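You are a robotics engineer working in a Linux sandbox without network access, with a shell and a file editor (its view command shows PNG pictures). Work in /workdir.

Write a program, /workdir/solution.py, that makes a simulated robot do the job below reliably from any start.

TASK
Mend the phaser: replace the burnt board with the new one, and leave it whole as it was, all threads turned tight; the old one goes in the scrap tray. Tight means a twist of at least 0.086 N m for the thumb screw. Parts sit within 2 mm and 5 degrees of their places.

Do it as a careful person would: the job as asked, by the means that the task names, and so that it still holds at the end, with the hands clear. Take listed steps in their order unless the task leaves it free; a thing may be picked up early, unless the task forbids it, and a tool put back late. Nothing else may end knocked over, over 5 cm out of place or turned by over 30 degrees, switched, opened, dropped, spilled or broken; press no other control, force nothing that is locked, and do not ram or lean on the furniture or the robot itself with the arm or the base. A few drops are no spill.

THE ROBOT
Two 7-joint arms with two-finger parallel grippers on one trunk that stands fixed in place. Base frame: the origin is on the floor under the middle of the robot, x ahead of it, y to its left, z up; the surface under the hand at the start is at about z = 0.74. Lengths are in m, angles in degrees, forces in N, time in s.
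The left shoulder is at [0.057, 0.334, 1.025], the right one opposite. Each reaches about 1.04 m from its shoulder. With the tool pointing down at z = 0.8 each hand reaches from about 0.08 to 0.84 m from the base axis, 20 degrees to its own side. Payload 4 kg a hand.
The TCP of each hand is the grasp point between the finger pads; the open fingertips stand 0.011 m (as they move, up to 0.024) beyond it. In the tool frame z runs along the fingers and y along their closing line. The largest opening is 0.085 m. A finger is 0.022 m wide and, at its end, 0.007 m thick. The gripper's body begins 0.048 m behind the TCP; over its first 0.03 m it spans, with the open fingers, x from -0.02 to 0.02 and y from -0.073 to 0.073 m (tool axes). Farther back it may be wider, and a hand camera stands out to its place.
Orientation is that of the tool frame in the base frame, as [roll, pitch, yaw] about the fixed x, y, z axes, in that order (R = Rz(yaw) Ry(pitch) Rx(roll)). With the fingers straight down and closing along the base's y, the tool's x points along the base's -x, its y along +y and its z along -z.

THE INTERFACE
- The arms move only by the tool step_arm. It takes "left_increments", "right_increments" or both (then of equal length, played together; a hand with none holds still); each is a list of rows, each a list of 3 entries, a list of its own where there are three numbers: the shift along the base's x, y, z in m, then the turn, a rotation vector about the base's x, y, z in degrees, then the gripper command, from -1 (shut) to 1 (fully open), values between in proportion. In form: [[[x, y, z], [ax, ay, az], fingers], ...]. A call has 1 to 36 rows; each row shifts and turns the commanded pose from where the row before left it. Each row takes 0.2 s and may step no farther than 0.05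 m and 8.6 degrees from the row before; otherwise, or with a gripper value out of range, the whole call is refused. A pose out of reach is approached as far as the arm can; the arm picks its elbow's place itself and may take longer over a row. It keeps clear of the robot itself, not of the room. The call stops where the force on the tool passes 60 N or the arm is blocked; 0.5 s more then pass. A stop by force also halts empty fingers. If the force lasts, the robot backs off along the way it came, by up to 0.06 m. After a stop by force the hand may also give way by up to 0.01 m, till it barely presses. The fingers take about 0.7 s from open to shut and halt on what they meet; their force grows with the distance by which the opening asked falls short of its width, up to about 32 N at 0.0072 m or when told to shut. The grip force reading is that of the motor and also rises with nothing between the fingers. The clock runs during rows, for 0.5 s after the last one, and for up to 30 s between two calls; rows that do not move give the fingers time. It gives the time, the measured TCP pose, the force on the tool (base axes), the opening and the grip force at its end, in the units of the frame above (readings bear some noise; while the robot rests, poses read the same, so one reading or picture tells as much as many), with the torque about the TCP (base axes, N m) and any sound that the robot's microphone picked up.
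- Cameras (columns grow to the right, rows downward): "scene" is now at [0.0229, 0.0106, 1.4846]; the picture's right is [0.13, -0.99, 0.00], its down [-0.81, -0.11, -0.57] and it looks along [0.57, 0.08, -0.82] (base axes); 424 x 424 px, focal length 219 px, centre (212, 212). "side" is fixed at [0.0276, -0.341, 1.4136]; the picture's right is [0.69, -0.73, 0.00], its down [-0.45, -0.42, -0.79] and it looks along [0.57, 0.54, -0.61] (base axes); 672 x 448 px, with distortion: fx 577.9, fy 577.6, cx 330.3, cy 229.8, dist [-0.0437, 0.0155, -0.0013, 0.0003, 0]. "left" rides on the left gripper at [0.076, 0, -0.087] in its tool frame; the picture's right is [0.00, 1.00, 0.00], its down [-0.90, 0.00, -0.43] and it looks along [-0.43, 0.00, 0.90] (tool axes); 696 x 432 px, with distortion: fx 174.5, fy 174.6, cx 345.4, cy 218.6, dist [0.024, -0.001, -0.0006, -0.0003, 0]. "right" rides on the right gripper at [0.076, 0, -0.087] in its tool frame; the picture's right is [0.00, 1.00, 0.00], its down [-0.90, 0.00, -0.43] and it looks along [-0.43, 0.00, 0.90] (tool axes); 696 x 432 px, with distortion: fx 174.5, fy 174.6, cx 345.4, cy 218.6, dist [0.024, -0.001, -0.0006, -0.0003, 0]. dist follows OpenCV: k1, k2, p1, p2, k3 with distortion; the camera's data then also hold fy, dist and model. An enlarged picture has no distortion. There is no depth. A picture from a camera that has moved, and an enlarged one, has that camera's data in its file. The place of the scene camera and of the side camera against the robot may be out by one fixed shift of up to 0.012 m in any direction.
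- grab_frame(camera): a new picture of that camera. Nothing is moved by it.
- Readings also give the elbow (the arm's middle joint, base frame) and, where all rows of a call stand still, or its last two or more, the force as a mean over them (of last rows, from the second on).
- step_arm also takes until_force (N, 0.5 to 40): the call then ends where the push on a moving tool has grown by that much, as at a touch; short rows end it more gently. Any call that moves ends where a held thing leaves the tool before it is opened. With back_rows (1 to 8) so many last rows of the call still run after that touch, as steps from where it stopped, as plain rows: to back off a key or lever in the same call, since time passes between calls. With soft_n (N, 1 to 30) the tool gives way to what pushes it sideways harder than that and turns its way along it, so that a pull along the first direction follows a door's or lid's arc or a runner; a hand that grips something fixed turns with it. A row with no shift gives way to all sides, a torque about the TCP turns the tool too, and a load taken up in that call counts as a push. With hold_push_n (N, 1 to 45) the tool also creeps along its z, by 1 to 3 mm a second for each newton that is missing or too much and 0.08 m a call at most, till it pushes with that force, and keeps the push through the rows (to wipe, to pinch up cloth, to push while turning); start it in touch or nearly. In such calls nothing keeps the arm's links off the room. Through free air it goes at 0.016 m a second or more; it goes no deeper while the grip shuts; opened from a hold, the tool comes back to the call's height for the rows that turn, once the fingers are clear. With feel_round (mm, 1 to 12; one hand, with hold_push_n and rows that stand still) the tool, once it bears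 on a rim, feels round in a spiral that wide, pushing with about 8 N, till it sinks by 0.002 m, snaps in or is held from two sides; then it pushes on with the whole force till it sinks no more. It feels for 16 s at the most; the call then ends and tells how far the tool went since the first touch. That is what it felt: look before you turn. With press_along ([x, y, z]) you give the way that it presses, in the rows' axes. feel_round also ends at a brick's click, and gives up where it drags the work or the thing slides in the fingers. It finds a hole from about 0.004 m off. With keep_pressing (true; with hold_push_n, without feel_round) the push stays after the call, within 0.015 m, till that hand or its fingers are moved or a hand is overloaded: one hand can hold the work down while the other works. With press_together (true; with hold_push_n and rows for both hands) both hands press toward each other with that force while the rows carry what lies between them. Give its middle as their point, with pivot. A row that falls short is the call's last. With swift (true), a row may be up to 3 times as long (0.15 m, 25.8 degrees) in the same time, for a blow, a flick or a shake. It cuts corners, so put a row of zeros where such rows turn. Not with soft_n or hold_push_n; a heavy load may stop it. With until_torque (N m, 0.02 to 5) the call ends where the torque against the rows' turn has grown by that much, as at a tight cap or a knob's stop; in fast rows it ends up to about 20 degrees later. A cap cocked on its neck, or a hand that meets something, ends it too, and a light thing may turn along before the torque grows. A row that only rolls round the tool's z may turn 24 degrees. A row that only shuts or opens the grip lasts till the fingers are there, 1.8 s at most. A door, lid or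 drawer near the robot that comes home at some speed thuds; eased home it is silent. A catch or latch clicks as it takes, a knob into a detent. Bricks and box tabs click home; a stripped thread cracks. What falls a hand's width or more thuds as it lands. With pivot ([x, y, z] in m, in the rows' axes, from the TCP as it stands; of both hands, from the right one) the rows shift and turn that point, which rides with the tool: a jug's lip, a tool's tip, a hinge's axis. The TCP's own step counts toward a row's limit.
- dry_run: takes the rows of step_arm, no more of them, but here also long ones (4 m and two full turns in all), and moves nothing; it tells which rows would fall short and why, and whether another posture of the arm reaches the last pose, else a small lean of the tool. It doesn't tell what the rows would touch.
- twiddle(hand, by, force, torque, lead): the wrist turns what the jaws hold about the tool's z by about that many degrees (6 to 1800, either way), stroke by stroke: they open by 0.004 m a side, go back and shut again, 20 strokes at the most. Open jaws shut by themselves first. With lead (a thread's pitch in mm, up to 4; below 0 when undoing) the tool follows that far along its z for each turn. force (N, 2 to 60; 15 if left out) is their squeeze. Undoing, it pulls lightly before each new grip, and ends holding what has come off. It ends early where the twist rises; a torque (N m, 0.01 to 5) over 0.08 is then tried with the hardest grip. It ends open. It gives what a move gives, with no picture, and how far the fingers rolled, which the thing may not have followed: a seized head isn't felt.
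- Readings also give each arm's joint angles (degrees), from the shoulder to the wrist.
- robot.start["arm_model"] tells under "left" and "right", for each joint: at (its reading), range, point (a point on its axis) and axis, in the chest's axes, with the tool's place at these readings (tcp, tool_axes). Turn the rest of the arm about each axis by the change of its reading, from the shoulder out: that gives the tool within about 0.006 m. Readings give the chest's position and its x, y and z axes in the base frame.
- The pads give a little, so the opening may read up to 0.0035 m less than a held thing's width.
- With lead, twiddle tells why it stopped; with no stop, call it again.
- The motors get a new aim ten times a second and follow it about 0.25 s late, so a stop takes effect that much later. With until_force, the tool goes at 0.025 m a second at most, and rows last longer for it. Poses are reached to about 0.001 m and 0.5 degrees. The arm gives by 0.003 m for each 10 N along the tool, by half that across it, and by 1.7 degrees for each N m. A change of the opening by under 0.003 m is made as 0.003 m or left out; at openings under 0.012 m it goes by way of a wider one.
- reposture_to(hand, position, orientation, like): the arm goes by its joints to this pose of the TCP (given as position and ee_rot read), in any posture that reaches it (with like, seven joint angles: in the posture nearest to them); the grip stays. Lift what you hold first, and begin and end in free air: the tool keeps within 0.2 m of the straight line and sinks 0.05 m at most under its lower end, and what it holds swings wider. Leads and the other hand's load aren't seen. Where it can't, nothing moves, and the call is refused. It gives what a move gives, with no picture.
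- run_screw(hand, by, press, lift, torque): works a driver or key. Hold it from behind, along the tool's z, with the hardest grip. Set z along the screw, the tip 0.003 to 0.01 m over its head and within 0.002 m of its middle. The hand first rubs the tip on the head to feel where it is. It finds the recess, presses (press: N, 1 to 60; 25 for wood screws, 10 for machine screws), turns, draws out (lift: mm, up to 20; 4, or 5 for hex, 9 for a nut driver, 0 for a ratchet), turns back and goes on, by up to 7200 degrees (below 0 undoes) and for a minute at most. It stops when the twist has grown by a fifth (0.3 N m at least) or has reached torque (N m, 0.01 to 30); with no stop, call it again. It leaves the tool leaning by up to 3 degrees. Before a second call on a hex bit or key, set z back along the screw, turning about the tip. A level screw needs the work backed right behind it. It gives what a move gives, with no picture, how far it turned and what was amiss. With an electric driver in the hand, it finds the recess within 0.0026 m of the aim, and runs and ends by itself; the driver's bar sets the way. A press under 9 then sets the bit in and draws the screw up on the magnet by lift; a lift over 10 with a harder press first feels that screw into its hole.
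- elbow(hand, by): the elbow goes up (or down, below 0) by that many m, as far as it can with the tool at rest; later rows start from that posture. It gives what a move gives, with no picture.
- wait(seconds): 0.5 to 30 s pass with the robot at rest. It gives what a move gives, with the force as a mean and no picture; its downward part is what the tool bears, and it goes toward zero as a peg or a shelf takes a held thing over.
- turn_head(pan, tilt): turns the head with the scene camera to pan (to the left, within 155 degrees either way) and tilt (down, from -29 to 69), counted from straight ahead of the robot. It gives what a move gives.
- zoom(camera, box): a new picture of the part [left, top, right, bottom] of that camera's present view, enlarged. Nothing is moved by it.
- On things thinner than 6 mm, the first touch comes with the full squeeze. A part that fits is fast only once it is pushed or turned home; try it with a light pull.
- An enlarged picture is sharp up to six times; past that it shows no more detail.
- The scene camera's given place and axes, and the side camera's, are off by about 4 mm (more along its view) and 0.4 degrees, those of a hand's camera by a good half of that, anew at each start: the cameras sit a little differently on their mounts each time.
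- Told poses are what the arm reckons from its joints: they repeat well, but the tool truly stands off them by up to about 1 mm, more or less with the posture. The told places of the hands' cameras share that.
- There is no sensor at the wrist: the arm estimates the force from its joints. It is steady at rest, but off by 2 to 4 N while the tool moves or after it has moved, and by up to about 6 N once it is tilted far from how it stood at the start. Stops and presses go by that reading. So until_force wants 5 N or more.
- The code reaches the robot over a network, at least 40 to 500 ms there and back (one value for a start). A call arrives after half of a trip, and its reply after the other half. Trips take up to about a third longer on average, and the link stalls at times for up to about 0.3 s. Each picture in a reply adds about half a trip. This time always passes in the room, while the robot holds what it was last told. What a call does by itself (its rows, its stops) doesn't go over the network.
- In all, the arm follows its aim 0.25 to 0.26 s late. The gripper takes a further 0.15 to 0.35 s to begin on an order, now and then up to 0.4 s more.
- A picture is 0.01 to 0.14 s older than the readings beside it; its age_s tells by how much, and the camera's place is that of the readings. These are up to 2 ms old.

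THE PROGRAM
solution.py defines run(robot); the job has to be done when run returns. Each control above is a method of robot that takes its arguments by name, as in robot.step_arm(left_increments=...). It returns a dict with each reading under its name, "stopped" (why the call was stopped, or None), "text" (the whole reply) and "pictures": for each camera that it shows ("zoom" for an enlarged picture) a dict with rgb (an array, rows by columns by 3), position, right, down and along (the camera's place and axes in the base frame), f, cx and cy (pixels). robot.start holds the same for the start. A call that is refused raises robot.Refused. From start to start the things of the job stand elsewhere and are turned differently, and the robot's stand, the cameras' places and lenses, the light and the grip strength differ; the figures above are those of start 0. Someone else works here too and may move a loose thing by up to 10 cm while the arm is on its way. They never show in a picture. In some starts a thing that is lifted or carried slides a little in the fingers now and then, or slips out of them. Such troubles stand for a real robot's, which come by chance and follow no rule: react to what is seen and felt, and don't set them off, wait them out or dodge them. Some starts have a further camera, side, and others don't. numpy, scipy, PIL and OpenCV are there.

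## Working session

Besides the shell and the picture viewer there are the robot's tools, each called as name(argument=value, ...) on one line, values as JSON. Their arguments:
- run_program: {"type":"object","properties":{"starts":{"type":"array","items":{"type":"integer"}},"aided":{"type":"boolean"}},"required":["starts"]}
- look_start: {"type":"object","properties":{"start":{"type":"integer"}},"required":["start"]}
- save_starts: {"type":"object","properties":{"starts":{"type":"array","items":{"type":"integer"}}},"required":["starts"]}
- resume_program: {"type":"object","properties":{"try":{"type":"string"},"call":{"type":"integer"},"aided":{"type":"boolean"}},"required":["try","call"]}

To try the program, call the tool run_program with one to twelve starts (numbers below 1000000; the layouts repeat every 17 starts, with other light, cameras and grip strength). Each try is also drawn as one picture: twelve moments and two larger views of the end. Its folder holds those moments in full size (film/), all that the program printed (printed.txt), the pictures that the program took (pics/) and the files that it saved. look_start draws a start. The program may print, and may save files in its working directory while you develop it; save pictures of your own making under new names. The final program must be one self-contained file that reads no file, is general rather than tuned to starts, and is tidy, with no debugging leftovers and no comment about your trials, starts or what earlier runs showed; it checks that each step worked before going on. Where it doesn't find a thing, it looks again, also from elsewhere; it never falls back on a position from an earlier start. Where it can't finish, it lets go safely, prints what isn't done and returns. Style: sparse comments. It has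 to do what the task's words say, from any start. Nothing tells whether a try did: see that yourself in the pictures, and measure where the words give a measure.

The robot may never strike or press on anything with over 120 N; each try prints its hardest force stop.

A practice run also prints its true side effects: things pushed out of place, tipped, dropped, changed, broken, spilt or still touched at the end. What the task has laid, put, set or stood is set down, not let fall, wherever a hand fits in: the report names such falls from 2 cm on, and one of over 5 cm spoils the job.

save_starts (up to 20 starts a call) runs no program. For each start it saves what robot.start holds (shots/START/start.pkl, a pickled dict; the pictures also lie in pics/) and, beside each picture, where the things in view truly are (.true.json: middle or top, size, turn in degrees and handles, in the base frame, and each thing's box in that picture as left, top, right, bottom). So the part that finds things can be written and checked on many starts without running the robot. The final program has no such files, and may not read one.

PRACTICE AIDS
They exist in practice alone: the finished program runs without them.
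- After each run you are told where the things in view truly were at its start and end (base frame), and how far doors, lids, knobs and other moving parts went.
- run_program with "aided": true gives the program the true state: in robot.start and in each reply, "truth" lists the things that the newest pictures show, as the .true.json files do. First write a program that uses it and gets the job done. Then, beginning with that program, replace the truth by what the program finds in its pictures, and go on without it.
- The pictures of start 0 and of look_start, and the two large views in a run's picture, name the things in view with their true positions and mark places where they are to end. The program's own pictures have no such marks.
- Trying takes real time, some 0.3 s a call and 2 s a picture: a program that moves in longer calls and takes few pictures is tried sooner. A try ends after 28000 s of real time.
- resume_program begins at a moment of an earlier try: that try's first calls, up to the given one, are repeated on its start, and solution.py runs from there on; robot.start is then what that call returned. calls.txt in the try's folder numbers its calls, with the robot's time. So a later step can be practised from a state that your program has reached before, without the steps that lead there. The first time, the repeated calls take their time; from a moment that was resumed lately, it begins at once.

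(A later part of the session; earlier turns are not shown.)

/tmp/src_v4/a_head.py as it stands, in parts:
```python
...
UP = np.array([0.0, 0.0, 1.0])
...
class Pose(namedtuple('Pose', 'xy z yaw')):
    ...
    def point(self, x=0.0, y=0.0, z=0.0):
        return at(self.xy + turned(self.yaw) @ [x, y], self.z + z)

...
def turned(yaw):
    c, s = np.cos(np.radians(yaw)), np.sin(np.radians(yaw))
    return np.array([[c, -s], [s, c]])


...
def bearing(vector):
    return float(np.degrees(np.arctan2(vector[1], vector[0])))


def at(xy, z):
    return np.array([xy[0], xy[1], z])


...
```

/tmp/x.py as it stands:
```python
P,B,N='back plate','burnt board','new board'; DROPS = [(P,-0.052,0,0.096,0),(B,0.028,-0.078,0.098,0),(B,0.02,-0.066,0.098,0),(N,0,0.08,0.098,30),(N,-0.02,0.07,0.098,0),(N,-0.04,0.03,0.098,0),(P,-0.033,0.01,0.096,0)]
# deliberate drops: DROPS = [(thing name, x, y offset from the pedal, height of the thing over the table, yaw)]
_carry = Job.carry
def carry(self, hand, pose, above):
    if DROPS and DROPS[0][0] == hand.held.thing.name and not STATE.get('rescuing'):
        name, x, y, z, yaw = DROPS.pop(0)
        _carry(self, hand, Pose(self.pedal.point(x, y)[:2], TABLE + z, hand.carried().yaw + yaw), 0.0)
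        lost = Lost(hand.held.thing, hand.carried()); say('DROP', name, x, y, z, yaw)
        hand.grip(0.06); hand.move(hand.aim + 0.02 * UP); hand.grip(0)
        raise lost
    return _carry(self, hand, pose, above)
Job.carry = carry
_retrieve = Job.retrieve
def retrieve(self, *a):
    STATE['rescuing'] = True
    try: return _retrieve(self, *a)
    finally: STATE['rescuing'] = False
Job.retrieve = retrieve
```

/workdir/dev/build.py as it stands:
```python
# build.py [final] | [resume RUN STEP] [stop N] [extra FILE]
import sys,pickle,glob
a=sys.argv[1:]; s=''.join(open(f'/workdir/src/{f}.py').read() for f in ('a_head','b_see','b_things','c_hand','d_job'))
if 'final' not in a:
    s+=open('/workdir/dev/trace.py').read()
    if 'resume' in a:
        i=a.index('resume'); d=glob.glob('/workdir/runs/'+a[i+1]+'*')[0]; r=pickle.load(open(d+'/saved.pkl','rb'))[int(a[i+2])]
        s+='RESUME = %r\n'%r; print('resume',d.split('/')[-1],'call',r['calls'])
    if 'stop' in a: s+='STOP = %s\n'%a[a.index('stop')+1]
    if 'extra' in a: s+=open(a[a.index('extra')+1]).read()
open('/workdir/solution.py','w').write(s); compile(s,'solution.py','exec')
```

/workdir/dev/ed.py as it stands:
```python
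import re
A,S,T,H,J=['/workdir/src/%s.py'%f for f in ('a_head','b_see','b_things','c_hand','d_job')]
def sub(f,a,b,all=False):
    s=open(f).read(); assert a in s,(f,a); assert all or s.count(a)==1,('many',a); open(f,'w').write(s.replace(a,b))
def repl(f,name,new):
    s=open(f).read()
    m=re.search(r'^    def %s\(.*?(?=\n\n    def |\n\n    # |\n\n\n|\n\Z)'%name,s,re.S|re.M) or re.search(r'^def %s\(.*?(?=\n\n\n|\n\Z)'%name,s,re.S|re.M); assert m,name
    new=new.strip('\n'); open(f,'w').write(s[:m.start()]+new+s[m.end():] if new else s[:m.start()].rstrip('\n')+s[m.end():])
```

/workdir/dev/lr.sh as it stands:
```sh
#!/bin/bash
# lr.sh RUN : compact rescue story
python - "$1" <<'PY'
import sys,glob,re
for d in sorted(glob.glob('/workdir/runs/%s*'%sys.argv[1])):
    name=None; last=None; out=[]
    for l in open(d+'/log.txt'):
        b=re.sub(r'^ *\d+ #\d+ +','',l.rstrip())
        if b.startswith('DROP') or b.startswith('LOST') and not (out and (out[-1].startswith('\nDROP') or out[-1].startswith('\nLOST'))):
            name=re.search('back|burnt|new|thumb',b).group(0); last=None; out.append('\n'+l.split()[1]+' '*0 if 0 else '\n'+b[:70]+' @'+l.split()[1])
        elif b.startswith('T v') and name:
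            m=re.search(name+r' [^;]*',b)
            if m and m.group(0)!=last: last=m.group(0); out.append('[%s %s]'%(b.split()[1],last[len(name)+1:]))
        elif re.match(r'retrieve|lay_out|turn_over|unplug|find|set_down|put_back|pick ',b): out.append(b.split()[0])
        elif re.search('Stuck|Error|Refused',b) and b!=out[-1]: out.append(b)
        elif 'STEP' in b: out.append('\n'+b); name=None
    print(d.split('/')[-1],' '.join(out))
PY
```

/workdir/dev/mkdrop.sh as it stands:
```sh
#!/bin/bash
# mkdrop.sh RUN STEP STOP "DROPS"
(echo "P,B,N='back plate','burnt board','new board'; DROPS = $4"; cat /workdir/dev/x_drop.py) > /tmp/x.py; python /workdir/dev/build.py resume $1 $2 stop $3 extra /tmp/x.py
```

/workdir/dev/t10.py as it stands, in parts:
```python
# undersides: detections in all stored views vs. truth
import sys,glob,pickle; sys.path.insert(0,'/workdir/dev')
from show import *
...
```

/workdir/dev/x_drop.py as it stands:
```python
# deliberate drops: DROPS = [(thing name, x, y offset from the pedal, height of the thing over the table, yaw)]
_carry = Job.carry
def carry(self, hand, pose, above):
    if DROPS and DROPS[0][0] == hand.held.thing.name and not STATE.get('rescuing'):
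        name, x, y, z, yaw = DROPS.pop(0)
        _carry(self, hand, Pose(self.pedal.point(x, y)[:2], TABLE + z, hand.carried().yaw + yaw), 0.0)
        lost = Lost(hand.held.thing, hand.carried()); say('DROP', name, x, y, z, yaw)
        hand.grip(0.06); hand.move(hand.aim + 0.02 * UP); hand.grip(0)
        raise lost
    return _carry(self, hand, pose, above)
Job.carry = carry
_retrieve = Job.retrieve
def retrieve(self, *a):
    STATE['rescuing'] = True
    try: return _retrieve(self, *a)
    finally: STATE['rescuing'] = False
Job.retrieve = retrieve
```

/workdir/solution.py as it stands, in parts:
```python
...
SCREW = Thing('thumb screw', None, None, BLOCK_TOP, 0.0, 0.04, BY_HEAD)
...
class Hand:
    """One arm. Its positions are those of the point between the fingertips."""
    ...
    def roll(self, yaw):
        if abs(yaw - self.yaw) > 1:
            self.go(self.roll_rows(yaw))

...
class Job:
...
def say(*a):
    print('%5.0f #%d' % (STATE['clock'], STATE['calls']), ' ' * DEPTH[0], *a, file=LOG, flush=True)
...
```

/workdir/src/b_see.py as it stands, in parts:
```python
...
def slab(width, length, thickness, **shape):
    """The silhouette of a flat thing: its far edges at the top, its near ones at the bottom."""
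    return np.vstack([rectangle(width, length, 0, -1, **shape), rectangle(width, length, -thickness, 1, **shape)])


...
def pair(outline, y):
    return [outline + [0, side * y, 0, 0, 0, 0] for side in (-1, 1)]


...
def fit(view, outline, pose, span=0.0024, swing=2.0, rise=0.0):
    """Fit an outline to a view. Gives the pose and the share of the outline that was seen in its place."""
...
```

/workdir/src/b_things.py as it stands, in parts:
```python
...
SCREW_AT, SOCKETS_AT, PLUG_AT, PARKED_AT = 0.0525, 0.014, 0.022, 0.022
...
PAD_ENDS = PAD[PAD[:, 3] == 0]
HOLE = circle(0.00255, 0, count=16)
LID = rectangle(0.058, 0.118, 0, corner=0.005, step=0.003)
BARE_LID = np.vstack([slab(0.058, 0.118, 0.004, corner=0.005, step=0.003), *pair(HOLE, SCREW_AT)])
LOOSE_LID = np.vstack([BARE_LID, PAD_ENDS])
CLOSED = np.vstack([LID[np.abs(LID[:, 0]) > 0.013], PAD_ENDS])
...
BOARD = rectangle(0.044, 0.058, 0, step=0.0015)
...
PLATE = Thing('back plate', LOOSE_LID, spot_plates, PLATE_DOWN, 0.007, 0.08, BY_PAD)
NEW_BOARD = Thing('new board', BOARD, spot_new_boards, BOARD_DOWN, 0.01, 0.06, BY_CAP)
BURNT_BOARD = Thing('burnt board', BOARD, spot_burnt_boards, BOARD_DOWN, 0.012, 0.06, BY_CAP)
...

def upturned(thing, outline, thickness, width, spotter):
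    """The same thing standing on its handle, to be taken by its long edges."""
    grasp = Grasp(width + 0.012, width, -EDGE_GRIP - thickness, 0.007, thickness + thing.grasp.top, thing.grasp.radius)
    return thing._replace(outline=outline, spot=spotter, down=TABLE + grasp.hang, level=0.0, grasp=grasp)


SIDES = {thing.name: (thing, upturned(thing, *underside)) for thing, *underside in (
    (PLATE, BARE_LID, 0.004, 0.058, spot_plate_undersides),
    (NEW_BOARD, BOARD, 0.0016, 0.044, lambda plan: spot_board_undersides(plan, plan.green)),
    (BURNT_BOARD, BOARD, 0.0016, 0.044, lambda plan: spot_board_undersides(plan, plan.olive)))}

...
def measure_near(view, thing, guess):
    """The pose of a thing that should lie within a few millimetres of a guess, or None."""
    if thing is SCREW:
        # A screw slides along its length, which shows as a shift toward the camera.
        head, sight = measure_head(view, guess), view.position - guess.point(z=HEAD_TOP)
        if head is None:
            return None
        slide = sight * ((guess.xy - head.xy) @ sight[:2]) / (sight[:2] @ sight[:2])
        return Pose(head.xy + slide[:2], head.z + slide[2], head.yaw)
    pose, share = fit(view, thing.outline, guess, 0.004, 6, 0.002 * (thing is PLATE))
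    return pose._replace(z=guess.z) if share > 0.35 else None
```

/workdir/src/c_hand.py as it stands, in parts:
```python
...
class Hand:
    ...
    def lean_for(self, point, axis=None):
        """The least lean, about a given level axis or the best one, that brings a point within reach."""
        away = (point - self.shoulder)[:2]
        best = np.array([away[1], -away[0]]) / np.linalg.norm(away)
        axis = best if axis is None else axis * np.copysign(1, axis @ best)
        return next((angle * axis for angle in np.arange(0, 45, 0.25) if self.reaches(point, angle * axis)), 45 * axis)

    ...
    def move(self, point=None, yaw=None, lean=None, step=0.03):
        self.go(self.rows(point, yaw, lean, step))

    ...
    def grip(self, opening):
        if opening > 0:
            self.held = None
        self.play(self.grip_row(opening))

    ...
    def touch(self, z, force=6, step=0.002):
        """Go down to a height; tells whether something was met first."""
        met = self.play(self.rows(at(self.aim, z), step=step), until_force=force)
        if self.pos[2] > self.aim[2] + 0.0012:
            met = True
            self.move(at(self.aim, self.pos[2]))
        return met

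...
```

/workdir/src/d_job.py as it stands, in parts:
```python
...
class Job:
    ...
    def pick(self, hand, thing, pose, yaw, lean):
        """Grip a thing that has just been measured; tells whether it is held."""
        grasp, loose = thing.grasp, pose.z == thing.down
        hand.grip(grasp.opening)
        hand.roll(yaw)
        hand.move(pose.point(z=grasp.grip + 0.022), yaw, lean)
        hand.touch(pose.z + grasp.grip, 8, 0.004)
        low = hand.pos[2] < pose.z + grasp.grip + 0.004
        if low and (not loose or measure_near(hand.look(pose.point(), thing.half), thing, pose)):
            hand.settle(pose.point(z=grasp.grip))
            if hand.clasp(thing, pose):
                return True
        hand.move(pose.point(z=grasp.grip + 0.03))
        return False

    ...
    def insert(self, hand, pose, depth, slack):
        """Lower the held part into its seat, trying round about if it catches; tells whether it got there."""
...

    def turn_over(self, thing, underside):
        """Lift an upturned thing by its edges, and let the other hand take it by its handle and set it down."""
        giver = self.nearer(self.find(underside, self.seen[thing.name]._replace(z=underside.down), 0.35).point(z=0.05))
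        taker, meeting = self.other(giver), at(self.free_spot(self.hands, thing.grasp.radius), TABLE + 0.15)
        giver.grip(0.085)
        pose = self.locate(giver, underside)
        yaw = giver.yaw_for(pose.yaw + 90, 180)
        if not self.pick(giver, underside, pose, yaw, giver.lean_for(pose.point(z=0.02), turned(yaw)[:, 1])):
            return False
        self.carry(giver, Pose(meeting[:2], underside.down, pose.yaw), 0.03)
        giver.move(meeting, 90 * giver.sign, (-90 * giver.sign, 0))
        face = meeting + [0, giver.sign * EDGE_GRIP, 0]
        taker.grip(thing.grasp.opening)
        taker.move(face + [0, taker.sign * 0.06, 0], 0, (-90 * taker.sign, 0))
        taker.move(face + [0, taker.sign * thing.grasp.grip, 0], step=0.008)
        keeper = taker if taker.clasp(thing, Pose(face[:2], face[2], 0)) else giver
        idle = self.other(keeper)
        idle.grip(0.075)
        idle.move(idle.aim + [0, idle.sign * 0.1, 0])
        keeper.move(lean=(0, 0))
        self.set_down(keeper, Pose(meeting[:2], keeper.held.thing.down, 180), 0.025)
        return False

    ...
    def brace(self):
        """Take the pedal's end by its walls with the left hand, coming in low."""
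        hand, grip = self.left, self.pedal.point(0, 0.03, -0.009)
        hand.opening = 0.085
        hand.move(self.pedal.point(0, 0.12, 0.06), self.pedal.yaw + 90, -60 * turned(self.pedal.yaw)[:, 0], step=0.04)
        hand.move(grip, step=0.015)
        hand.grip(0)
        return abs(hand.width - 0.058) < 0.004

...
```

View /workdir/m.png

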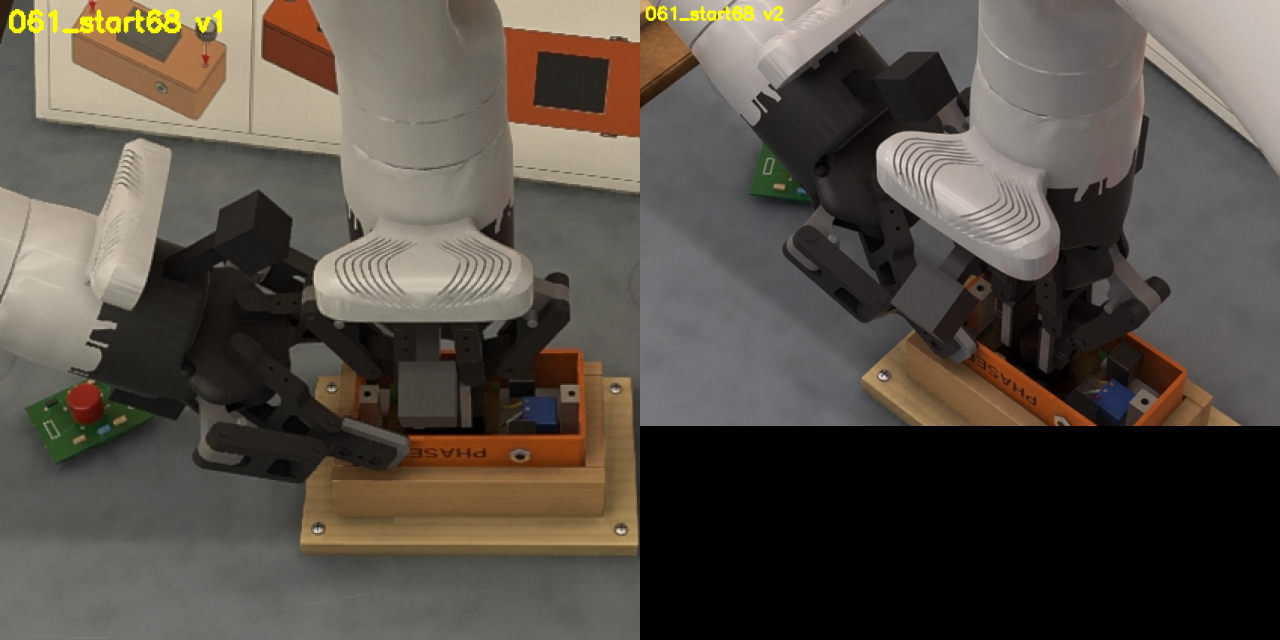

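```bash
cd /workdir; sed -i 's/return abs(hand.width - 0.058) < 0.004/return abs(hand.width - 0.058) < 0.006/' src/d_job.py; cat > /tmp/miss.py <<'EOF'
_go = Hand.go
def go(s, rows):
    _go(s, rows)
    if np.linalg.norm(s.pos - s.aim) > 0.0025 and sys._getframe(2).f_code.co_name != 'press': say('MISS', s.side[0], (s.pos - s.aim) * 1000, s.force)
Hand.go = go
EOF
dev/mkdrop.sh 045_start68 3 7 "[(P,-0.052,0,0.096,0),(B,0.028,-0.078,0.098,0),(B,0.02,-0.066,0.098,0),(N,0,0.08,0.098,30),(N,-0.02,0.07,0.098,0),(N,-0.04,0.03,0.098,0),(P,-0.033,0.01,0.096,0)]"; cat /tmp/miss.py >> solution.py; cat /tmp/fp.txt; ps aux | grep t10 | wc -l
```

```text
resume 045_start68 call 84
10
```

resume_program(try="045_start68", call=84, aided=true)

```text
start 68: the program ran to its end; ended at 1512 s after 585 calls; force stops 0; side effects: none; picture: runs/062_start68/film.png
truly, at the start (base frame, m): back plate middle [0.55, 0.04, 0.813], turned -90.0 degrees; new board middle [0.582, 0.253, 0.752], turned 123.0 degrees; thumb screw middle [0.55, 0.093, 0.813], turned -90.0 degrees; thumb screw middle [0.55, -0.013, 0.813], turned -90.0 degrees; scrap top [0.612, -0.143, 0.744], turned -90.0 degrees; pole piece middle [0.532, -0.246, 0.759], turned -90.0 degrees; pole piece middle [0.568, -0.246, 0.759], turned -90.0 degrees; pole piece middle [0.532, -0.278, 0.759], turned -90.0 degrees; pole piece middle [0.568, -0.278, 0.759], turned -90.0 degrees; pole piece middle [0.532, -0.31, 0.759], turned -90.0 degrees; screw block middle [0.505, -0.13, 0.749], turned -90.0 degrees; pole piece middle [0.568, -0.31, 0.759], turned -90.0 degrees; pole block middle [0.55, -0.294, 0.748], turned -90.0 degrees; pole piece middle [0.532, -0.342, 0.759], turned -90.0 degrees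; pole piece middle [0.568, -0.342, 0.759], turned -90.0 degrees; scrap tray middle [0.612, -0.143, 0.751], turned -90.0 degrees
truly, at the end (base frame, m): back plate middle [0.46, 0.046, 0.749], turned -99.0 degrees; new board middle [0.55, 0.054, 0.792], turned -90.0 degrees; thumb screw middle [0.503, -0.107, 0.759], turned 93.0 degrees; thumb screw middle [0.504, -0.153, 0.759], turned 89.0 degrees; burnt board middle [0.631, -0.144, 0.756], turned 90.0 degrees; scrap top [0.613, -0.145, 0.744], turned -90.0 degrees; pole piece middle [0.532, -0.342, 0.759], turned -90.0 degrees; pole piece middle [0.532, -0.31, 0.759], turned -90.0 degrees; pole piece middle [0.532, -0.278, 0.759], turned -90.0 degrees; bone top nut middle [0.515, 0.451, 0.753], turned 0.0 degrees; pole piece middle [0.532, -0.246, 0.759], turned -90.0 degrees; bush nut middle [0.495, 0.499, 0.752], turned -39.0 degrees; pole piece middle [0.568, -0.342, 0.759], turned -90.0 degrees; pole piece middle [0.568, -0.31, 0.759], turned -90.0 degrees; pole block middle [0.55, -0.294, 0.748], turned -90.0 degrees; pole piece middle [0.568, -0.278, 0.759], turned -90.0 degrees
Stopped: the back plate can't be made out. Not done: putting the plate on.
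ran through at 1512 s
```

```bash
cd /workdir; dev/lr.sh 062; grep MISS runs/062*/log.txt | head -20; cat /tmp/fp.txt
```

```text
062_start68 
=== STEP 3 taking the plate off pick set_down 
DROP back plate -0.052 0 0.096 0 @#105 retrieve [v2 415 43 748 y-13 t180] find turn_over find pick set_down retrieve [v14 459 201 748 y0 t0] 
=== STEP 4 scrapping the burnt board pick unplug 
DROP burnt board 0.028 -0.078 0.098 0 @#205 retrieve [v19 603 -173 756 y175 t0] find lay_out set_down retrieve [v27 424 43 752 y175 t0] pick 
DROP burnt board 0.02 -0.066 0.098 0 @#267 retrieve [v32 531 -130 763 y250 t31] find lay_out set_down retrieve [v53 423 43 752 y249 t0] pick [v58 600 -155 796 y180 t0] [v59 618 -144 805 y180 t0] set_down [v60 631 -144 756 y180 t0] 
=== STEP 5 fitting the new board pick 
DROP new board 0 0.08 0.098 30 @#377 retrieve [v64 643 185 752 y202 t180] find turn_over find pick set_down retrieve [v76 425 44 752 y180 t0] pick 
DROP new board -0.02 0.07 0.098 0 @#469 retrieve [v82 503 262 752 y14 t0] find pick 
DROP new board -0.04 0.03 0.098 0 @#510 retrieve [v91 378 110 752 y-1 t0] find pick [v100 550 55 827 y0 t0] 
=== STEP 6 putting the plate on pick 
DROP back plate -0.033 0.01 0.096 0 @#597 retrieve [v104 460 46 749 y-9 t177] find find find find turn_over find <run_path>.Stuck: the back plate can't be made out
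  505 #195     MISS l [ 0.5 -0.1  2.8] [-1.5  0.2  2.9]
  506 #196     MISS l [ 1.3 -0.2  5.8] [-0.6  1.1  8.3]
  507 #197     MISS l [ 1.6 -0.8  8.8] [ 0.9 -0.9 12.9]
  508 #198     MISS l [ 1.1 -0.3 11.8] [-2.1  2.2 18.6]
 1293 #559    MISS r [1.4 1.3 4.6] [-1.3 -1.6  6.6]
 1294 #560    MISS r [1.5 2.2 6.8] [-0.9 -1.8  8.6]
 1295 #561    MISS r [1.4 3.  8.8] [-1.7 -1.1 10.9]
 1296 #562    MISS r [1.6 3.7 8.4] [-1.4 -1.2 13. ]
 1307 #569    MISS r [1.1 1.7 3. ] [-1.2 -1.1  5.9]
 1308 #570    MISS r [1.7 2.2 5.9] [-2.1 -1.  10.2]
 1309 #571    MISS r [2.7 2.7 8.9] [-1.5 -0.5 13.6]
 1310 #572    MISS r [ 3.3  2.8 11.9] [-0.3 -1.5 17.5]
 1311 #573    MISS r [ 3.3  3.4 14.8] [-1.3 -2.5 21.9]
 1312 #574    MISS r [ 3.8  4.5 17.8] [ 0.  -1.3 25.7]
 1313 #575    MISS r [ 3.8  5.  20.8] [-2.2 -1.5 30. ]
 1314 #576    MISS r [ 4.8  5.7 23.8] [-1.7 -2.  34.1]
```

```bash
cd /workdir; sed -n '/turn_over  back plate/,$p' runs/062_start68/log.txt | awk '$1>1380' | grep -v "T v" | cut -c1-170 | tail -32; ls runs/062_start68/v*.png | tail -1
```

```text
 1463 #636    triangulate ((v113 v114) back plate <575.8 69.7 746.2 y-90.0>) -> None
 1463 #636    find  back plate <575.8 69.7 746.2 y-90.0>
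 1486 #640     spot v115 back plate <575.8 69.7 746.2 y-90.0> 0.45 -> <575.7 70.2 746.2 y-90.0>
 1486 #640    -> <575.7 70.2 746.2 y-90.0>
 1486 #640   turn_over  back plate back plate
 1486 #640    find  back plate <575.7 70.2 753.0 y-90.0> 0.35
 1488 #643     spot v116 back plate <575.7 70.2 753.0 y-90.0> 0.35 -> <454.3 35.0 753.0 y-9.5>
 1488 #643    -> <454.3 35.0 753.0 y-9.5>
 1488 #643    free_spot  (R L) 0.066
 1490 #646    -> [0.5123 0.2109]
 1491 #647    locate  R back plate
 1495 #649     spot v118 back plate <454.3 35.0 753.0 y-9.5> 0.04 -> <460.8 47.1 753.0 y-9.6>
 1495 #649     fit v118 248 <461.1 46.3 753.0 y-9.6> q0.31 from <460.8 47.1 753.0 y-9.6>
 1495 #650     spot v119 back plate <454.3 35.0 753.0 y-9.5> 0.14 -> <460.5 47.6 753.0 y-9.5>
 1497 #652     spot v120 back plate <460.5 47.6 753.0 y-9.5> 0.04 -> <460.8 47.1 753.0 y-9.5>
 1497 #652     fit v120 248 <461.1 46.5 753.0 y-9.9> q0.29 from <460.8 47.1 753.0 y-9.5>
 1497 #653     spot v121 back plate <460.5 47.6 753.0 y-9.5> 0.14 -> <461.7 47.5 753.0 y-9.6>
 1499 #655     spot v122 back plate <461.7 47.5 753.0 y-9.6> 0.04 -> <461.1 46.6 753.0 y-9.3>
 1499 #655     fit v122 248 <461.1 46.8 753.0 y-9.0> q0.27 from <461.1 46.6 753.0 y-9.3>
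 1499 #656     spot v123 back plate <461.7 47.5 753.0 y-9.6> 0.14 -> <460.9 47.4 753.0 y-9.5>
 1501 #658     spot v124 back plate <460.9 47.4 753.0 y-9.5> 0.04 -> <460.3 47.2 753.0 y-9.5>
 1501 #658     fit v124 248 <461.0 46.6 753.0 y-9.5> q0.39 from <460.3 47.2 753.0 y-9.5>
 1501 #659     spot v125 back plate <460.9 47.4 753.0 y-9.5> 0.14 -> <460.5 47.6 753.0 y-9.5>
 1503 #661     spot v126 back plate <460.5 47.6 753.0 y-9.5> 0.04 -> <460.8 47.4 753.0 y-9.4>
 1503 #661     fit v126 248 <460.2 46.7 753.0 y-9.4> q0.46 from <460.8 47.4 753.0 y-9.4>
 1503 #662     spot v127 back plate <460.5 47.6 753.0 y-9.5> 0.14 -> <460.9 47.6 753.0 y-9.5>
 1505 #664     spot v128 back plate <460.9 47.6 753.0 y-9.5> 0.04 -> <461.0 47.1 753.0 y-9.3>
 1505 #664     fit v128 248 <460.6 47.1 753.0 y-9.5> q0.42 from <461.0 47.1 753.0 y-9.3>
 1505 #665     spot v129 back plate <460.9 47.6 753.0 y-9.5> 0.14 -> <461.0 47.5 753.0 y-9.5>
 1505 #665  <run_path>.Stuck: the back plate can't be made out
 1505 #665  <run_path>.Stuck: the back plate can't be made out
 1505 #665  withdraw 
runs/062_start68/v129.png
```

```bash
cd /workdir; python - <<'EOF'
import sys; sys.path.insert(0,'/workdir/dev')
from ed import *
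sub(T,'def upturned(thing, outline, thickness, width, spotter):','def upturned(thing, thickness, width, spotter):')
sub(T,'thing._replace(outline=outline, spot=spotter','thing._replace(outline=None, spot=spotter')
sub(T,'(PLATE, BARE_LID, 0.004','(PLATE, 0.004')
sub(T,'(NEW_BOARD, BOARD, 0.0016','(NEW_BOARD, 0.0016')
sub(T,'(BURNT_BOARD, BOARD, 0.0016','(BURNT_BOARD, 0.0016')
sub(T,'''BARE_LID = np.vstack([slab(0.058, 0.118, 0.004, corner=0.005, step=0.003), *pair(HOLE, SCREW_AT)])
LOOSE_LID = np.vstack([BARE_LID, PAD_ENDS])''','''LOOSE_LID = np.vstack([slab(0.058, 0.118, 0.004, corner=0.005, step=0.003), *pair(HOLE, SCREW_AT), PAD_ENDS])''')
sub(J,'''grasp, loose = thing.grasp, pose.z == thing.down''','''grasp, loose = thing.grasp, pose.z == thing.down and thing.name in SIDES and thing is SIDES[thing.name][0]''')
EOF
grep -n "loose" src/d_job.py; ps aux | grep t10 | head -3; cat dev/t10.py
```

```text
174:        grasp, loose = thing.grasp, pose.z == thing.down and thing.name in SIDES and thing is SIDES[thing.name][0]
180:        if low and (not loose or measure_near(hand.look(pose.point(), thing.half), thing, pose)):
350:        """Spin a loose screw, clockwise from above if way is 1, following its thread."""
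# undersides: detections in all stored views vs. truth
import sys,glob,pickle; sys.path.insert(0,'/workdir/dev')
from show import *
from multiprocessing import Pool
import cv2; cv2.setNumThreads(1)
def one(d):
    out=[]; r=d.split('/')[-1]
    try: P=pickle.load(open(d+'/pics.pkl','rb'))
    except Exception: return out
    for n,p in enumerate(P):
        wide = p['tool'] is None or p['f']<900
        if not wide and r[:3]<'046': continue
        v,_=load(r,n); c=v.position+v.axes[2]*(TABLE-v.position[2])/v.axes[2][2]
        for name,(t,u) in SIDES.items():
            s=spot(v,u,Pose(c[:2],u.down,0),0.45 if wide else 0.1)
            T=[x for x in p['truth'] if x['name']==name and x.get('tilt',0)>150]
            if s or T: out.append((r,n,name,None if not s else (np.round(s.xy*1000),round(s.yaw)),[(np.round(np.array(x['centre'][:2])*1000),x['yaw']+90) for x in T], int(p['f'])))
    return out
with Pool(8) as pool:
    for o in pool.map(one,sorted(sum([glob.glob('/workdir/runs/%s*'%a) for a in sys.argv[1:]],[]))):
        for l in o: print(*l)
```

```bash
cd /workdir; pkill -f t10.py; python - <<'EOF'
import sys; sys.path.insert(0,'/workdir/dev')
from ed import *
sub(J,''' and thing.name in SIDES and thing is SIDES[thing.name][0]''','')
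sub(T,'''    pose, share = fit(view, thing.outline, guess, 0.004, 6,''','''    if thing.outline is None:
        return guess
    pose, share = fit(view, thing.outline, guess, 0.004, 6,''')
EOF
sed -i 's/Pool(8)/Pool(2)/; s/pool.map(/pool.imap(/; s/print(\*l)/print(*l,flush=True)/' dev/t10.py; (timeout 3000 python dev/t10.py 045 > /tmp/fp.txt 2>&1; echo done >> /tmp/fp.txt) > /dev/null 2>&1 &
dev/mkdrop.sh 062_start68 6 9 "[(P,-0.033,0.01,0.096,0),(P,-0.034,0.0,0.096,0),(P,0.0,0.07,0.096,0)]"; nproc; free -g
```

```text
resume 062_start68 call 582
2
               total        used        free      shared  buff/cache   available
Mem:               3           0           3           0           0           3
Swap:              0           0           0
```

```bash
cd /workdir; dev/mkdrop.sh 045_start68 6 7 "[(P,-0.033,0.01,0.096,0),(P,-0.034,0.0,0.096,0),(P,-0.04,0.02,0.096,0),(P,0.0,0.07,0.096,0)]"
```

```text
resume 045_start68 call 189
```

resume_program(try="045_start68", call=189, aided=true)

```text
start 68: the program ran to its end; ended at 1654 s after 478 calls; force stops 0; side effects: none; picture: runs/063_start68/film.png
truly, at the start (base frame, m): back plate middle [0.55, 0.04, 0.813], turned -90.0 degrees; new board middle [0.582, 0.253, 0.752], turned 123.0 degrees; thumb screw middle [0.55, 0.093, 0.813], turned -90.0 degrees; thumb screw middle [0.55, -0.013, 0.813], turned -90.0 degrees; scrap top [0.612, -0.143, 0.744], turned -90.0 degrees; pole piece middle [0.532, -0.246, 0.759], turned -90.0 degrees; pole piece middle [0.568, -0.246, 0.759], turned -90.0 degrees; pole piece middle [0.532, -0.278, 0.759], turned -90.0 degrees; pole piece middle [0.568, -0.278, 0.759], turned -90.0 degrees; pole piece middle [0.532, -0.31, 0.759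], turned -90.0 degrees; screw block middle [0.505, -0.13, 0.749], turned -90.0 degrees; pole piece middle [0.568, -0.31, 0.759], turned -90.0 degrees; pole block middle [0.55, -0.294, 0.748], turned -90.0 degrees; pole piece middle [0.532, -0.342, 0.759], turned -90.0 degrees; pole piece middle [0.568, -0.342, 0.759], turned -90.0 degrees; scrap tray middle [0.612, -0.143, 0.751], turned -90.0 degrees
truly, at the end (base frame, m): back plate middle [0.462, 0.05, 0.748], turned -89.0 degrees; new board middle [0.551, 0.054, 0.792], turned -90.0 degrees; thumb screw middle [0.505, -0.107, 0.759], turned 91.0 degrees; thumb screw middle [0.505, -0.152, 0.759], turned 88.0 degrees; burnt board middle [0.61, -0.141, 0.756], turned -90.0 degrees; scrap top [0.612, -0.143, 0.744], turned -90.0 degrees; pole piece middle [0.532, -0.342, 0.759], turned -90.0 degrees; pole piece middle [0.532, -0.31, 0.759], turned -90.0 degrees; bone top nut middle [0.515, 0.451, 0.753], turned 0.0 degrees; pole piece middle [0.532, -0.278, 0.759], turned -90.0 degrees; bush nut middle [0.495, 0.499, 0.752], turned -39.0 degrees; pole piece middle [0.532, -0.246, 0.759], turned -90.0 degrees; pole piece middle [0.568, -0.342, 0.759], turned -90.0 degrees; pole piece middle [0.568, -0.31, 0.759], turned -90.0 degrees; pole block middle [0.55, -0.294, 0.748], turned -90.0 degrees; pole piece middle [0.568, -0.278, 0.759], turned -90.0 degrees
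Stopped: it failed time and again. Not done: putting the plate on.
ran through at 1654 s
```

```bash
cd /workdir; dev/lr.sh 063; cat /tmp/fp.txt
```

```text
063_start68 
=== STEP 6 putting the plate on pick 
DROP back plate -0.033 0.01 0.096 0 @#210 retrieve [v3 462 50 748 y1 t180] find find find find turn_over find pick retrieve find find find find turn_over find pick retrieve find find find find turn_over find pick retrieve find find find find turn_over find pick retrieve find find find find turn_over find pick retrieve find find find find turn_over find pick retrieve find find find find turn_over find pick retrieve find find find find turn_over find pick <run_path>.Stuck: it failed time and again
done
```

```bash
cd /workdir; grep -A3 "pick  R back plate" runs/063_start68/log.txt | sed -n 6,16p | cut -c1-200; python - <<'EOF'
import sys; sys.path.insert(0,'/workdir/dev')
from ed import *
sub(J,'''giver.lean_for(pose.point(z=0.02), turned(yaw)[:, 1])):
            return False
''','''giver.lean_for(pose.point(z=0.02), turned(yaw)[:, 1])):
            return self.drag(giver, pose)
''')
sub(J,'''    def turn_over(self''','''    def drag(self, hand, pose):
        """Draw a thing a little away from the jig with the fingertips, to make room round it."""
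        hand.grip(0)
        hand.move(pose.point(z=0.012))
        hand.touch(pose.z - 0.006)
        hand.move(hand.aim + at(turned(bearing(pose.xy - self.pedal.xy)) @ [0.03, 0], -0.001), step=0.005)
        hand.move(hand.aim + 0.03 * UP)
        return False

    def turn_over(self''')
EOF
dev/mkdrop.sh 045_start68 6 7 "[(P,-0.033,0.01,0.096,0),(P,-0.034,0.0,0.096,0),(P,0.0,0.07,0.096,0)]"
```

```text
  640 #262    pick  R back plate <461.7 50.2 753.0 y0.9> -89.1 [0.0000 0.0000]
  647 #266     * r {'until_force': 8} [462.4  51.  757. ] [179.8, 0.0, 91.0] F [-2.1, -1.3, 0.8] w 0.0699 stopped in row 5 (right hand): the force on the tool changed
  648 #267    -> False
  648 #267   -> False
--
  800 #318    pick  R back plate <461.5 50.5 753.0 y0.8> -89.16 [0.0000 0.0000]
  806 #322     * r {'until_force': 8} [462.1  50.3 756.8] [179.9, -0.3, 90.7] F [-3.6, -0.8, 1.0] w 0.0699 stopped in row 4 (right hand): the force on the tool changed
  807 #323    -> False
  807 #323   -> False
--
  955 #374    pick  R back plate <461.5 50.2 753.0 y0.9> -89.14 [0.0000 0.0000]
resume 045_start68 call 189
```

resume_program(try="045_start68", call=189, aided=true)

```text
start 68: the program ran to its end; ended at 1212 s after 338 calls; force stops 1, the hardest at 60 N; side effects: none; picture: runs/064_start68/film.png
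truly, at the start (base frame, m): back plate middle [0.55, 0.04, 0.813], turned -90.0 degrees; new board middle [0.582, 0.253, 0.752], turned 123.0 degrees; thumb screw middle [0.55, 0.093, 0.813], turned -90.0 degrees; thumb screw middle [0.55, -0.013, 0.813], turned -90.0 degrees; scrap top [0.612, -0.143, 0.744], turned -90.0 degrees; pole piece middle [0.532, -0.246, 0.759], turned -90.0 degrees; pole piece middle [0.568, -0.246, 0.759], turned -90.0 degrees; pole piece middle [0.532, -0.278, 0.759], turned -90.0 degrees; pole piece middle [0.568, -0.278, 0.759], turned -90.0 degrees; pole piece middle [0.532, -0.31, 0.759], turned -90.0 degrees; screw block middle [0.505, -0.13, 0.749], turned -90.0 degrees; pole piece middle [0.568, -0.31, 0.759], turned -90.0 degrees; pole block middle [0.55, -0.294, 0.748], turned -90.0 degrees; pole piece middle [0.532, -0.342, 0.759], turned -90.0 degrees; pole piece middle [0.568, -0.342, 0.759], turned -90.0 degrees; scrap tray middle [0.612, -0.143, 0.751], turned -90.0 degrees
truly, at the end (base frame, m): back plate middle [0.551, 0.039, 0.813], turned -90.0 degrees; new board middle [0.55, 0.053, 0.792], turned -90.0 degrees; thumb screw middle [0.505, -0.107, 0.759], turned 91.0 degrees; thumb screw middle [0.505, -0.152, 0.759], turned 88.0 degrees; burnt board middle [0.61, -0.141, 0.756], turned -90.0 degrees; scrap top [0.612, -0.143, 0.744], turned -90.0 degrees; pole piece middle [0.532, -0.342, 0.759], turned -90.0 degrees; pole piece middle [0.532, -0.31, 0.759], turned -90.0 degrees; pole piece middle [0.532, -0.278, 0.759], turned -90.0 degrees; bone top nut middle [0.515, 0.451, 0.753], turned 0.0 degrees; bush nut middle [0.495, 0.499, 0.752], turned -39.0 degrees; pole piece middle [0.532, -0.246, 0.759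], turned -90.0 degrees; pole piece middle [0.568, -0.342, 0.759], turned -90.0 degrees; pole piece middle [0.568, -0.31, 0.759], turned -90.0 degrees; pole block middle [0.55, -0.294, 0.748], turned -90.0 degrees; pole piece middle [0.568, -0.278, 0.759], turned -90.0 degrees
ran through at 1212 s
```

```bash
cd /workdir; dev/lr.sh 064
```

```text
064_start68 
=== STEP 6 putting the plate on pick 
DROP back plate -0.033 0.01 0.096 0 @#210 retrieve [v3 447 49 748 y2 t180] find find find find turn_over find pick set_down retrieve [v19 513 208 748 y0 t0] pick 
DROP back plate -0.034 0.0 0.096 0 @#309 retrieve [v25 430 40 748 y6 t180] find find find find turn_over find pick set_down retrieve [v41 514 209 748 y0 t0] pick 
DROP back plate 0.0 0.07 0.096 0 @#411 retrieve [v47 554 162 769 y0 t24] lay_out retrieve [v54 554 171 754 y-1 t8] lay_out retrieve [v71 558 188 748 y0 t0] pick [v77 551 40 825 y0 t0] [v78 551 39 813 y0 t0]
```

```bash
cd /workdir; sed -n '/DROP back plate 0.0 0.07/,$p' runs/064_start68/log.txt | grep -v -E "spot v|fit v" | cut -c1-240 | head -48
```

```text
  979 #411   DROP back plate 0.0 0.07 0.096 0
  983 #414   LOST in put_plate_on (back plate <549.7 110.1 836.1 y-0.3>)
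  983 #414  retrieve  back plate back plate
  983 #414   sight  R back plate
  983 #414    both_sides  R <549.7 110.1 770.0 y-0.3> 0.16 0
  990 #418        T v47 back 554 162 769 y0 t24; new 550 53 792 y0 t0; thumb 505 -107 759 y181 t0; thumb 505 -152 759 y178 t0; burnt 610 -141 756 y0 t0; phaser 550 39 783 y0 t0; screw 505 -130 749 y0 t0
  994 #420        T v48 back 554 162 769 y0 t24; new 550 53 792 y0 t0; thumb 505 -107 759 y181 t0; thumb 505 -152 759 y178 t0; burnt 610 -141 756 y0 t0; phaser 550 39 783 y0 t0; screw 505 -130 749 y0 t0
  994 #420    -> (v47 v48)
  994 #420    triangulate ((v47 v48) back plate <549.7 110.1 836.1 y-0.3>) -> <553.7 163.5 765.0 y0.0>
  994 #420    both_sides  R <553.7 163.5 770.0 y0.0> 0.16 1
 1012 #424        T v49 back 554 162 769 y0 t24; new 550 53 792 y0 t0; thumb 505 -107 759 y181 t0; thumb 505 -152 759 y178 t0; burnt 610 -141 756 y0 t0; phaser 550 39 783 y0 t0; screw 505 -130 749 y0 t0
 1016 #426        T v50 back 554 162 769 y0 t24; new 550 53 792 y0 t0; thumb 505 -107 759 y181 t0; thumb 505 -152 759 y178 t0; burnt 610 -141 756 y0 t0; phaser 550 39 783 y0 t0; screw 505 -130 749 y0 t0
 1016 #426    -> (v49 v50)
 1016 #426    triangulate ((v49 v50) back plate <553.7 163.5 765.0 y0.0>) -> <553.7 163.8 765.0 y0.0>
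 1016 #426   -> <553.7 163.8 765.0 y0.0>
 1016 #426   lay_out  back plate
 1016 #426    free_spot  (R L) 0.066
 1031 #430        T v51 back 554 162 769 y0 t24; new 550 53 792 y0 t0; thumb 505 -107 759 y181 t0; thumb 505 -152 759 y178 t0; burnt 610 -141 756 y0 t0
 1031 #430    -> [0.3962 0.0380]
 1031 #430    sight  R back plate
 1031 #430     both_sides  R <553.7 163.8 770.0 y0.0> 0.16 0
 1040 #434         T v52 back 554 162 769 y0 t24; new 550 53 792 y0 t0; thumb 505 -107 759 y181 t0; thumb 505 -152 759 y178 t0; burnt 610 -141 756 y0 t0; phaser 550 39 783 y0 t0; screw 505 -130 749 y0 t0
 1044 #436         T v53 back 554 162 769 y0 t24; new 550 53 792 y0 t0; thumb 505 -107 759 y181 t0; thumb 505 -152 759 y178 t0; burnt 610 -141 756 y0 t0; phaser 550 39 783 y0 t0; screw 505 -130 749 y0 t0
 1044 #436     -> (v52 v53)
 1044 #436     triangulate ((v52 v53) back plate <553.7 163.8 765.0 y0.0>) -> <553.7 163.8 765.0 y0.0>
 1044 #436    -> <553.7 163.8 765.0 y0.0>
 1060 #440    * r {'until_force': 6} [554.  164.4 776.4] [180.0, 0.0, -179.9] F [-2.3, -2.8, 0.7] w 0.0684 stopped in row 10 (right hand): the force on the tool change
 1064 #443   -> False
 1064 #443  -> False
 1064 #443  retrieve  back plate back plate
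 1064 #443   sight  R back plate
 1064 #443    both_sides  R <553.7 163.8 770.0 y0.0> 0.16 0
 1072 #447        T v54 back 554 171 754 y-1 t8; new 550 53 792 y0 t0; thumb 505 -107 759 y181 t0; thumb 505 -152 759 y178 t0; burnt 610 -141 756 y0 t0; phaser 550 39 783 y0 t0; screw 505 -130 749 y0 t0
 1076 #449        T v55 back 554 171 754 y-1 t8; new 550 53 792 y0 t0; thumb 505 -107 759 y181 t0; thumb 505 -152 759 y178 t0; burnt 610 -141 756 y0 t0; phaser 550 39 783 y0 t0; screw 505 -130 749 y0 t0
 1076 #449    -> (v54 v55)
 1076 #449    triangulate ((v54 v55) back plate <553.7 163.8 765.0 y0.0>) -> <553.8 172.6 749.0 y-2.0>
 1076 #449   -> <553.8 172.6 749.0 y-2.0>
 1076 #449   locate  R back plate <553.8 172.6 746.2 y-2.0>
 1087 #451       T v56 back 554 171 754 y-1 t8; new 550 53 792 y0 t0; thumb 505 -107 759 y181 t0; thumb 505 -152 759 y178 t0; burnt 610 -141 756 y0 t0; phaser 550 39 783 y0 t0; screw 505 -130 749 y0 t0
 1087 #452       T v57 back 554 171 754 y-1 t8; new 550 53 792 y0 t0; thumb 505 -107 759 y181 t0; thumb 505 -152 759 y178 t0; burnt 610 -141 756 y0 t0; phaser 550 39 783 y0 t0; screw 505 -130 749 y0 t0
 1088 #454       T v58 back 554 171 754 y-1 t8; new 550 53 792 y0 t0; thumb 505 -107 759 y181 t0; thumb 505 -152 759 y178 t0; burnt 610 -141 756 y0 t0; phaser 550 39 783 y0 t0; screw 505 -130 749 y0 t0
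 1088 #455       T v59 back 554 171 754 y-1 t8; new 550 53 792 y0 t0; thumb 505 -107 759 y181 t0; thumb 505 -152 759 y178 t0; burnt 610 -141 756 y0 t0; phaser 550 39 783 y0 t0; screw 505 -130 749 y0 t0
 1090 #457       T v60 back 554 171 754 y-1 t8; new 550 53 792 y0 t0; thumb 505 -107 759 y181 t0; thumb 505 -152 759 y178 t0; burnt 610 -141 756 y0 t0; phaser 550 39 783 y0 t0; screw 505 -130 749 y0 t0
 1090 #458       T v61 back 554 171 754 y-1 t8; new 550 53 792 y0 t0; thumb 505 -107 759 y181 t0; thumb 505 -152 759 y178 t0; burnt 610 -141 756 y0 t0; phaser 550 39 783 y0 t0; screw 505 -130 749 y0 t0
 1092 #460       T v62 back 554 171 754 y-1 t8; new 550 53 792 y0 t0; thumb 505 -107 759 y181 t0; thumb 505 -152 759 y178 t0; burnt 610 -141 756 y0 t0; phaser 550 39 783 y0 t0; screw 505 -130 749 y0 t0
 1092 #461       T v63 back 554 171 754 y-1 t8; new 550 53 792 y0 t0; thumb 505 -107 759 y181 t0; thumb 505 -152 759 y178 t0; burnt 610 -141 756 y0 t0; phaser 550 39 783 y0 t0; screw 505 -130 749 y0 t0
 1094 #463       T v64 back 554 171 754 y-1 t8; new 550 53 792 y0 t0; thumb 505 -107 759 y181 t0; thumb 505 -152 759 y178 t0; burnt 610 -141 756 y0 t0; phaser 550 39 783 y0 t0; screw 505 -130 749 y0 t0
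 1094 #464       T v65 back 554 171 754 y-1 t8; new 550 53 792 y0 t0; thumb 505 -107 759 y181 t0; thumb 505 -152 759 y178 t0; burnt 610 -141 756 y0 t0; phaser 550 39 783 y0 t0; screw 505 -130 749 y0 t0
```

```bash
cd /workdir; grep -n -E "stopped in" runs/064_start68/log.txt | grep -v "changed" | cut -c1-420; grep -B6 -A6 -E "passed|blocked|60 N" runs/064_start68/log.txt | grep -v "T v" | cut -c1-220 | head -30
```

```text
232: 1060 #440    * r {'until_force': 6} [554.  164.4 776.4] [180.0, 0.0, -179.9] F [-2.3, -2.8, 0.7] w 0.0684 stopped in row 10 (right hand): the force on the tool change
285: 1135 #482    * r {'until_force': 6} [553.9 172.1 750.7] [179.8, 0.1, 179.9] F [-1.2, -2.8, 1.4] w 0.0684 stopped in row 15 (right hand): the force on the tool change
286: 1138 #484    * r {} [554.3 172.2 755.3] [179.8, 0.2, 179.8] F [-3.1, 1.3, 1.9] w 0.0 stops so far: 1, the hardest at 60 N | stopped in row 1 (right hand): the force on the tool passed its limit at 60 N (the readings are from after the stop); the commanded pose is now the measured one
 1118 #478     -> (v69 v70)
 1118 #478     triangulate ((v69 v70) back plate <553.8 172.6 749.0 y-2.0>) -> <554.0 172.4 749.0 y0.0>
 1118 #478    -> <554.0 172.4 749.0 y0.0>
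 1135 #482    * r {'until_force': 6} [553.9 172.1 750.7] [179.8, 0.1, 179.9] F [-1.2, -2.8, 1.4] w 0.0684 stopped in row 15 (right hand): the force on the tool change
 1138 #484    * r {} [554.3 172.2 755.3] [179.8, 0.2, 179.8] F [-3.1, 1.3, 1.9] w 0.0 stops so far: 1, the hardest at 60 N | stopped in row 1 (right hand): the force on the tool passed its limit at 60 N (the readings are
 1139 #485   -> False
 1139 #485  -> False
 1139 #485  retrieve  back plate back plate
 1139 #485   sight  R back plate
 1139 #485    both_sides  R <554.0 172.4 770.0 y0.0> 0.16 0
--
 1174 #498    locate  L back plate
 1176 #500     spot v75 back plate <557.9 189.0 746.2 y-0.2> 0.04 -> <557.3 189.6 746.2 y0.0>
 1176 #500     fit v75 276 <558.0 189.6 746.2 y-0.4> q0.71 from <557.3 189.6 746.2 y0.0>
 1176 #500    -> <558.0 189.6 746.2 y-0.4>
 1176 #500    pick  L back plate <558.0 189.6 746.2 y-0.4> -0.3804 [0.0000 0.0000]
 1180 #503     * l {'until_force': 8} [558.3 189.7 748. ] [-179.8, -0.6, 179.5] F [-1.9, -0.1, 0.3] w 0.06 stops so far: 1, the hardest at 60 N
 1180 #504     fit v76 276 <557.8 189.7 746.3 y-0.3> q0.79 from <558.0 189.6 746.2 y-0.4>
 1182 #505     settled [ 0.2  0.2 -0.2] lean [0. 0.] yaw -0.4 J [-19, 73, -74, 89, 71, 75, 116]
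 1184 #506    -> True
 1184 #506   -> True
 1188 #508   check_grip  L
 1188 #509    fit v77 276 <551.4 41.1 823.4 y0.0> q0.62 from <551.2 40.6 823.3 y-0.1>
 1188 #509   -> True
 1188 #509   insert  L <551.3 40.5 811.5 y-0.1> 0.0025 0.001
 1194 #514    settled [ 0.2 -0.1 -0.3] lean [0. 0.] yaw -0.2 J [1, 68, -75, 74, 65, 83, 110]
 1196 #515    * l {'until_force': 6} [551.3  39.5 813.8] [-179.8, -0.4, 179.9] F [-1.1, 0.0, -0.3] w 0.0441 stops so far: 1, the hardest at 60 N | stopped in row 5 (left hand): the force on the tool changed 
 1196 #515   -> True
 1198 #517   probe  L [0.5513 0.0405 0.8205]
 1203 #520    * l {'until_force': 6} [551.3  41.2 820.9] [-179.8, 0.0, 179.9] F [-2.2, 1.4, 0.0] w 0.0 stops so far: 1, the hardest at 60 N | stopped in row 10 (left hand): the force on the tool changed
```

```bash
cd /workdir; dev/mkdrop.sh 045_start68 6 7 "[(P,-0.033,0.01,0.096,0)]"; cat >> solution.py <<'EOF'
_pick = Job.pick
def pick(self, hand, thing, pose, *a):
    if thing.outline is None and thing is not SCREW and not STATE.get('failed'):
        STATE['failed'] = True; hand.roll(a[0]); hand.move(pose.point(z=thing.grasp.grip + 0.03)); return False
    return _pick(self, hand, thing, pose, *a)
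Job.pick = pick
EOF
```

```text
resume 045_start68 call 189
```

resume_program(try="045_start68", call=189, aided=true)

```text
start 68: the program ran to its end; ended at 910 s after 201 calls; force stops 0; side effects: none; picture: runs/065_start68/film.png
truly, at the start (base frame, m): back plate middle [0.55, 0.04, 0.813], turned -90.0 degrees; new board middle [0.582, 0.253, 0.752], turned 123.0 degrees; thumb screw middle [0.55, 0.093, 0.813], turned -90.0 degrees; thumb screw middle [0.55, -0.013, 0.813], turned -90.0 degrees; scrap top [0.612, -0.143, 0.744], turned -90.0 degrees; pole piece middle [0.532, -0.246, 0.759], turned -90.0 degrees; pole piece middle [0.568, -0.246, 0.759], turned -90.0 degrees; pole piece middle [0.532, -0.278, 0.759], turned -90.0 degrees; pole piece middle [0.568, -0.278, 0.759], turned -90.0 degrees; pole piece middle [0.532, -0.31, 0.759], turned -90.0 degrees; screw block middle [0.505, -0.13, 0.749], turned -90.0 degrees; pole piece middle [0.568, -0.31, 0.759], turned -90.0 degrees; pole block middle [0.55, -0.294, 0.748], turned -90.0 degrees; pole piece middle [0.532, -0.342, 0.759], turned -90.0 degrees; pole piece middle [0.568, -0.342, 0.759], turned -90.0 degrees; scrap tray middle [0.612, -0.143, 0.751], turned -90.0 degrees
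truly, at the end (base frame, m): back plate middle [0.551, 0.04, 0.813], turned -90.0 degrees; new board middle [0.551, 0.053, 0.792], turned -90.0 degrees; thumb screw middle [0.505, -0.107, 0.759], turned 91.0 degrees; thumb screw middle [0.505, -0.152, 0.759], turned 88.0 degrees; burnt board middle [0.61, -0.141, 0.756], turned -90.0 degrees; scrap top [0.612, -0.143, 0.744], turned -90.0 degrees; pole piece middle [0.532, -0.342, 0.759], turned -90.0 degrees; pole piece middle [0.532, -0.31, 0.759], turned -90.0 degrees; pole piece middle [0.532, -0.278, 0.759], turned -90.0 degrees; bone top nut middle [0.515, 0.451, 0.753], turned 0.0 degrees; bush nut middle [0.495, 0.499, 0.752], turned -39.0 degrees; pole piece middle [0.532, -0.246, 0.759], turned -90.0 degrees; pole piece middle [0.568, -0.342, 0.759], turned -90.0 degrees; pole piece middle [0.568, -0.31, 0.759], turned -90.0 degrees; pole block middle [0.55, -0.294, 0.748], turned -90.0 degrees; pole piece middle [0.568, -0.278, 0.759], turned -90.0 degrees
ran through at 910 s
```

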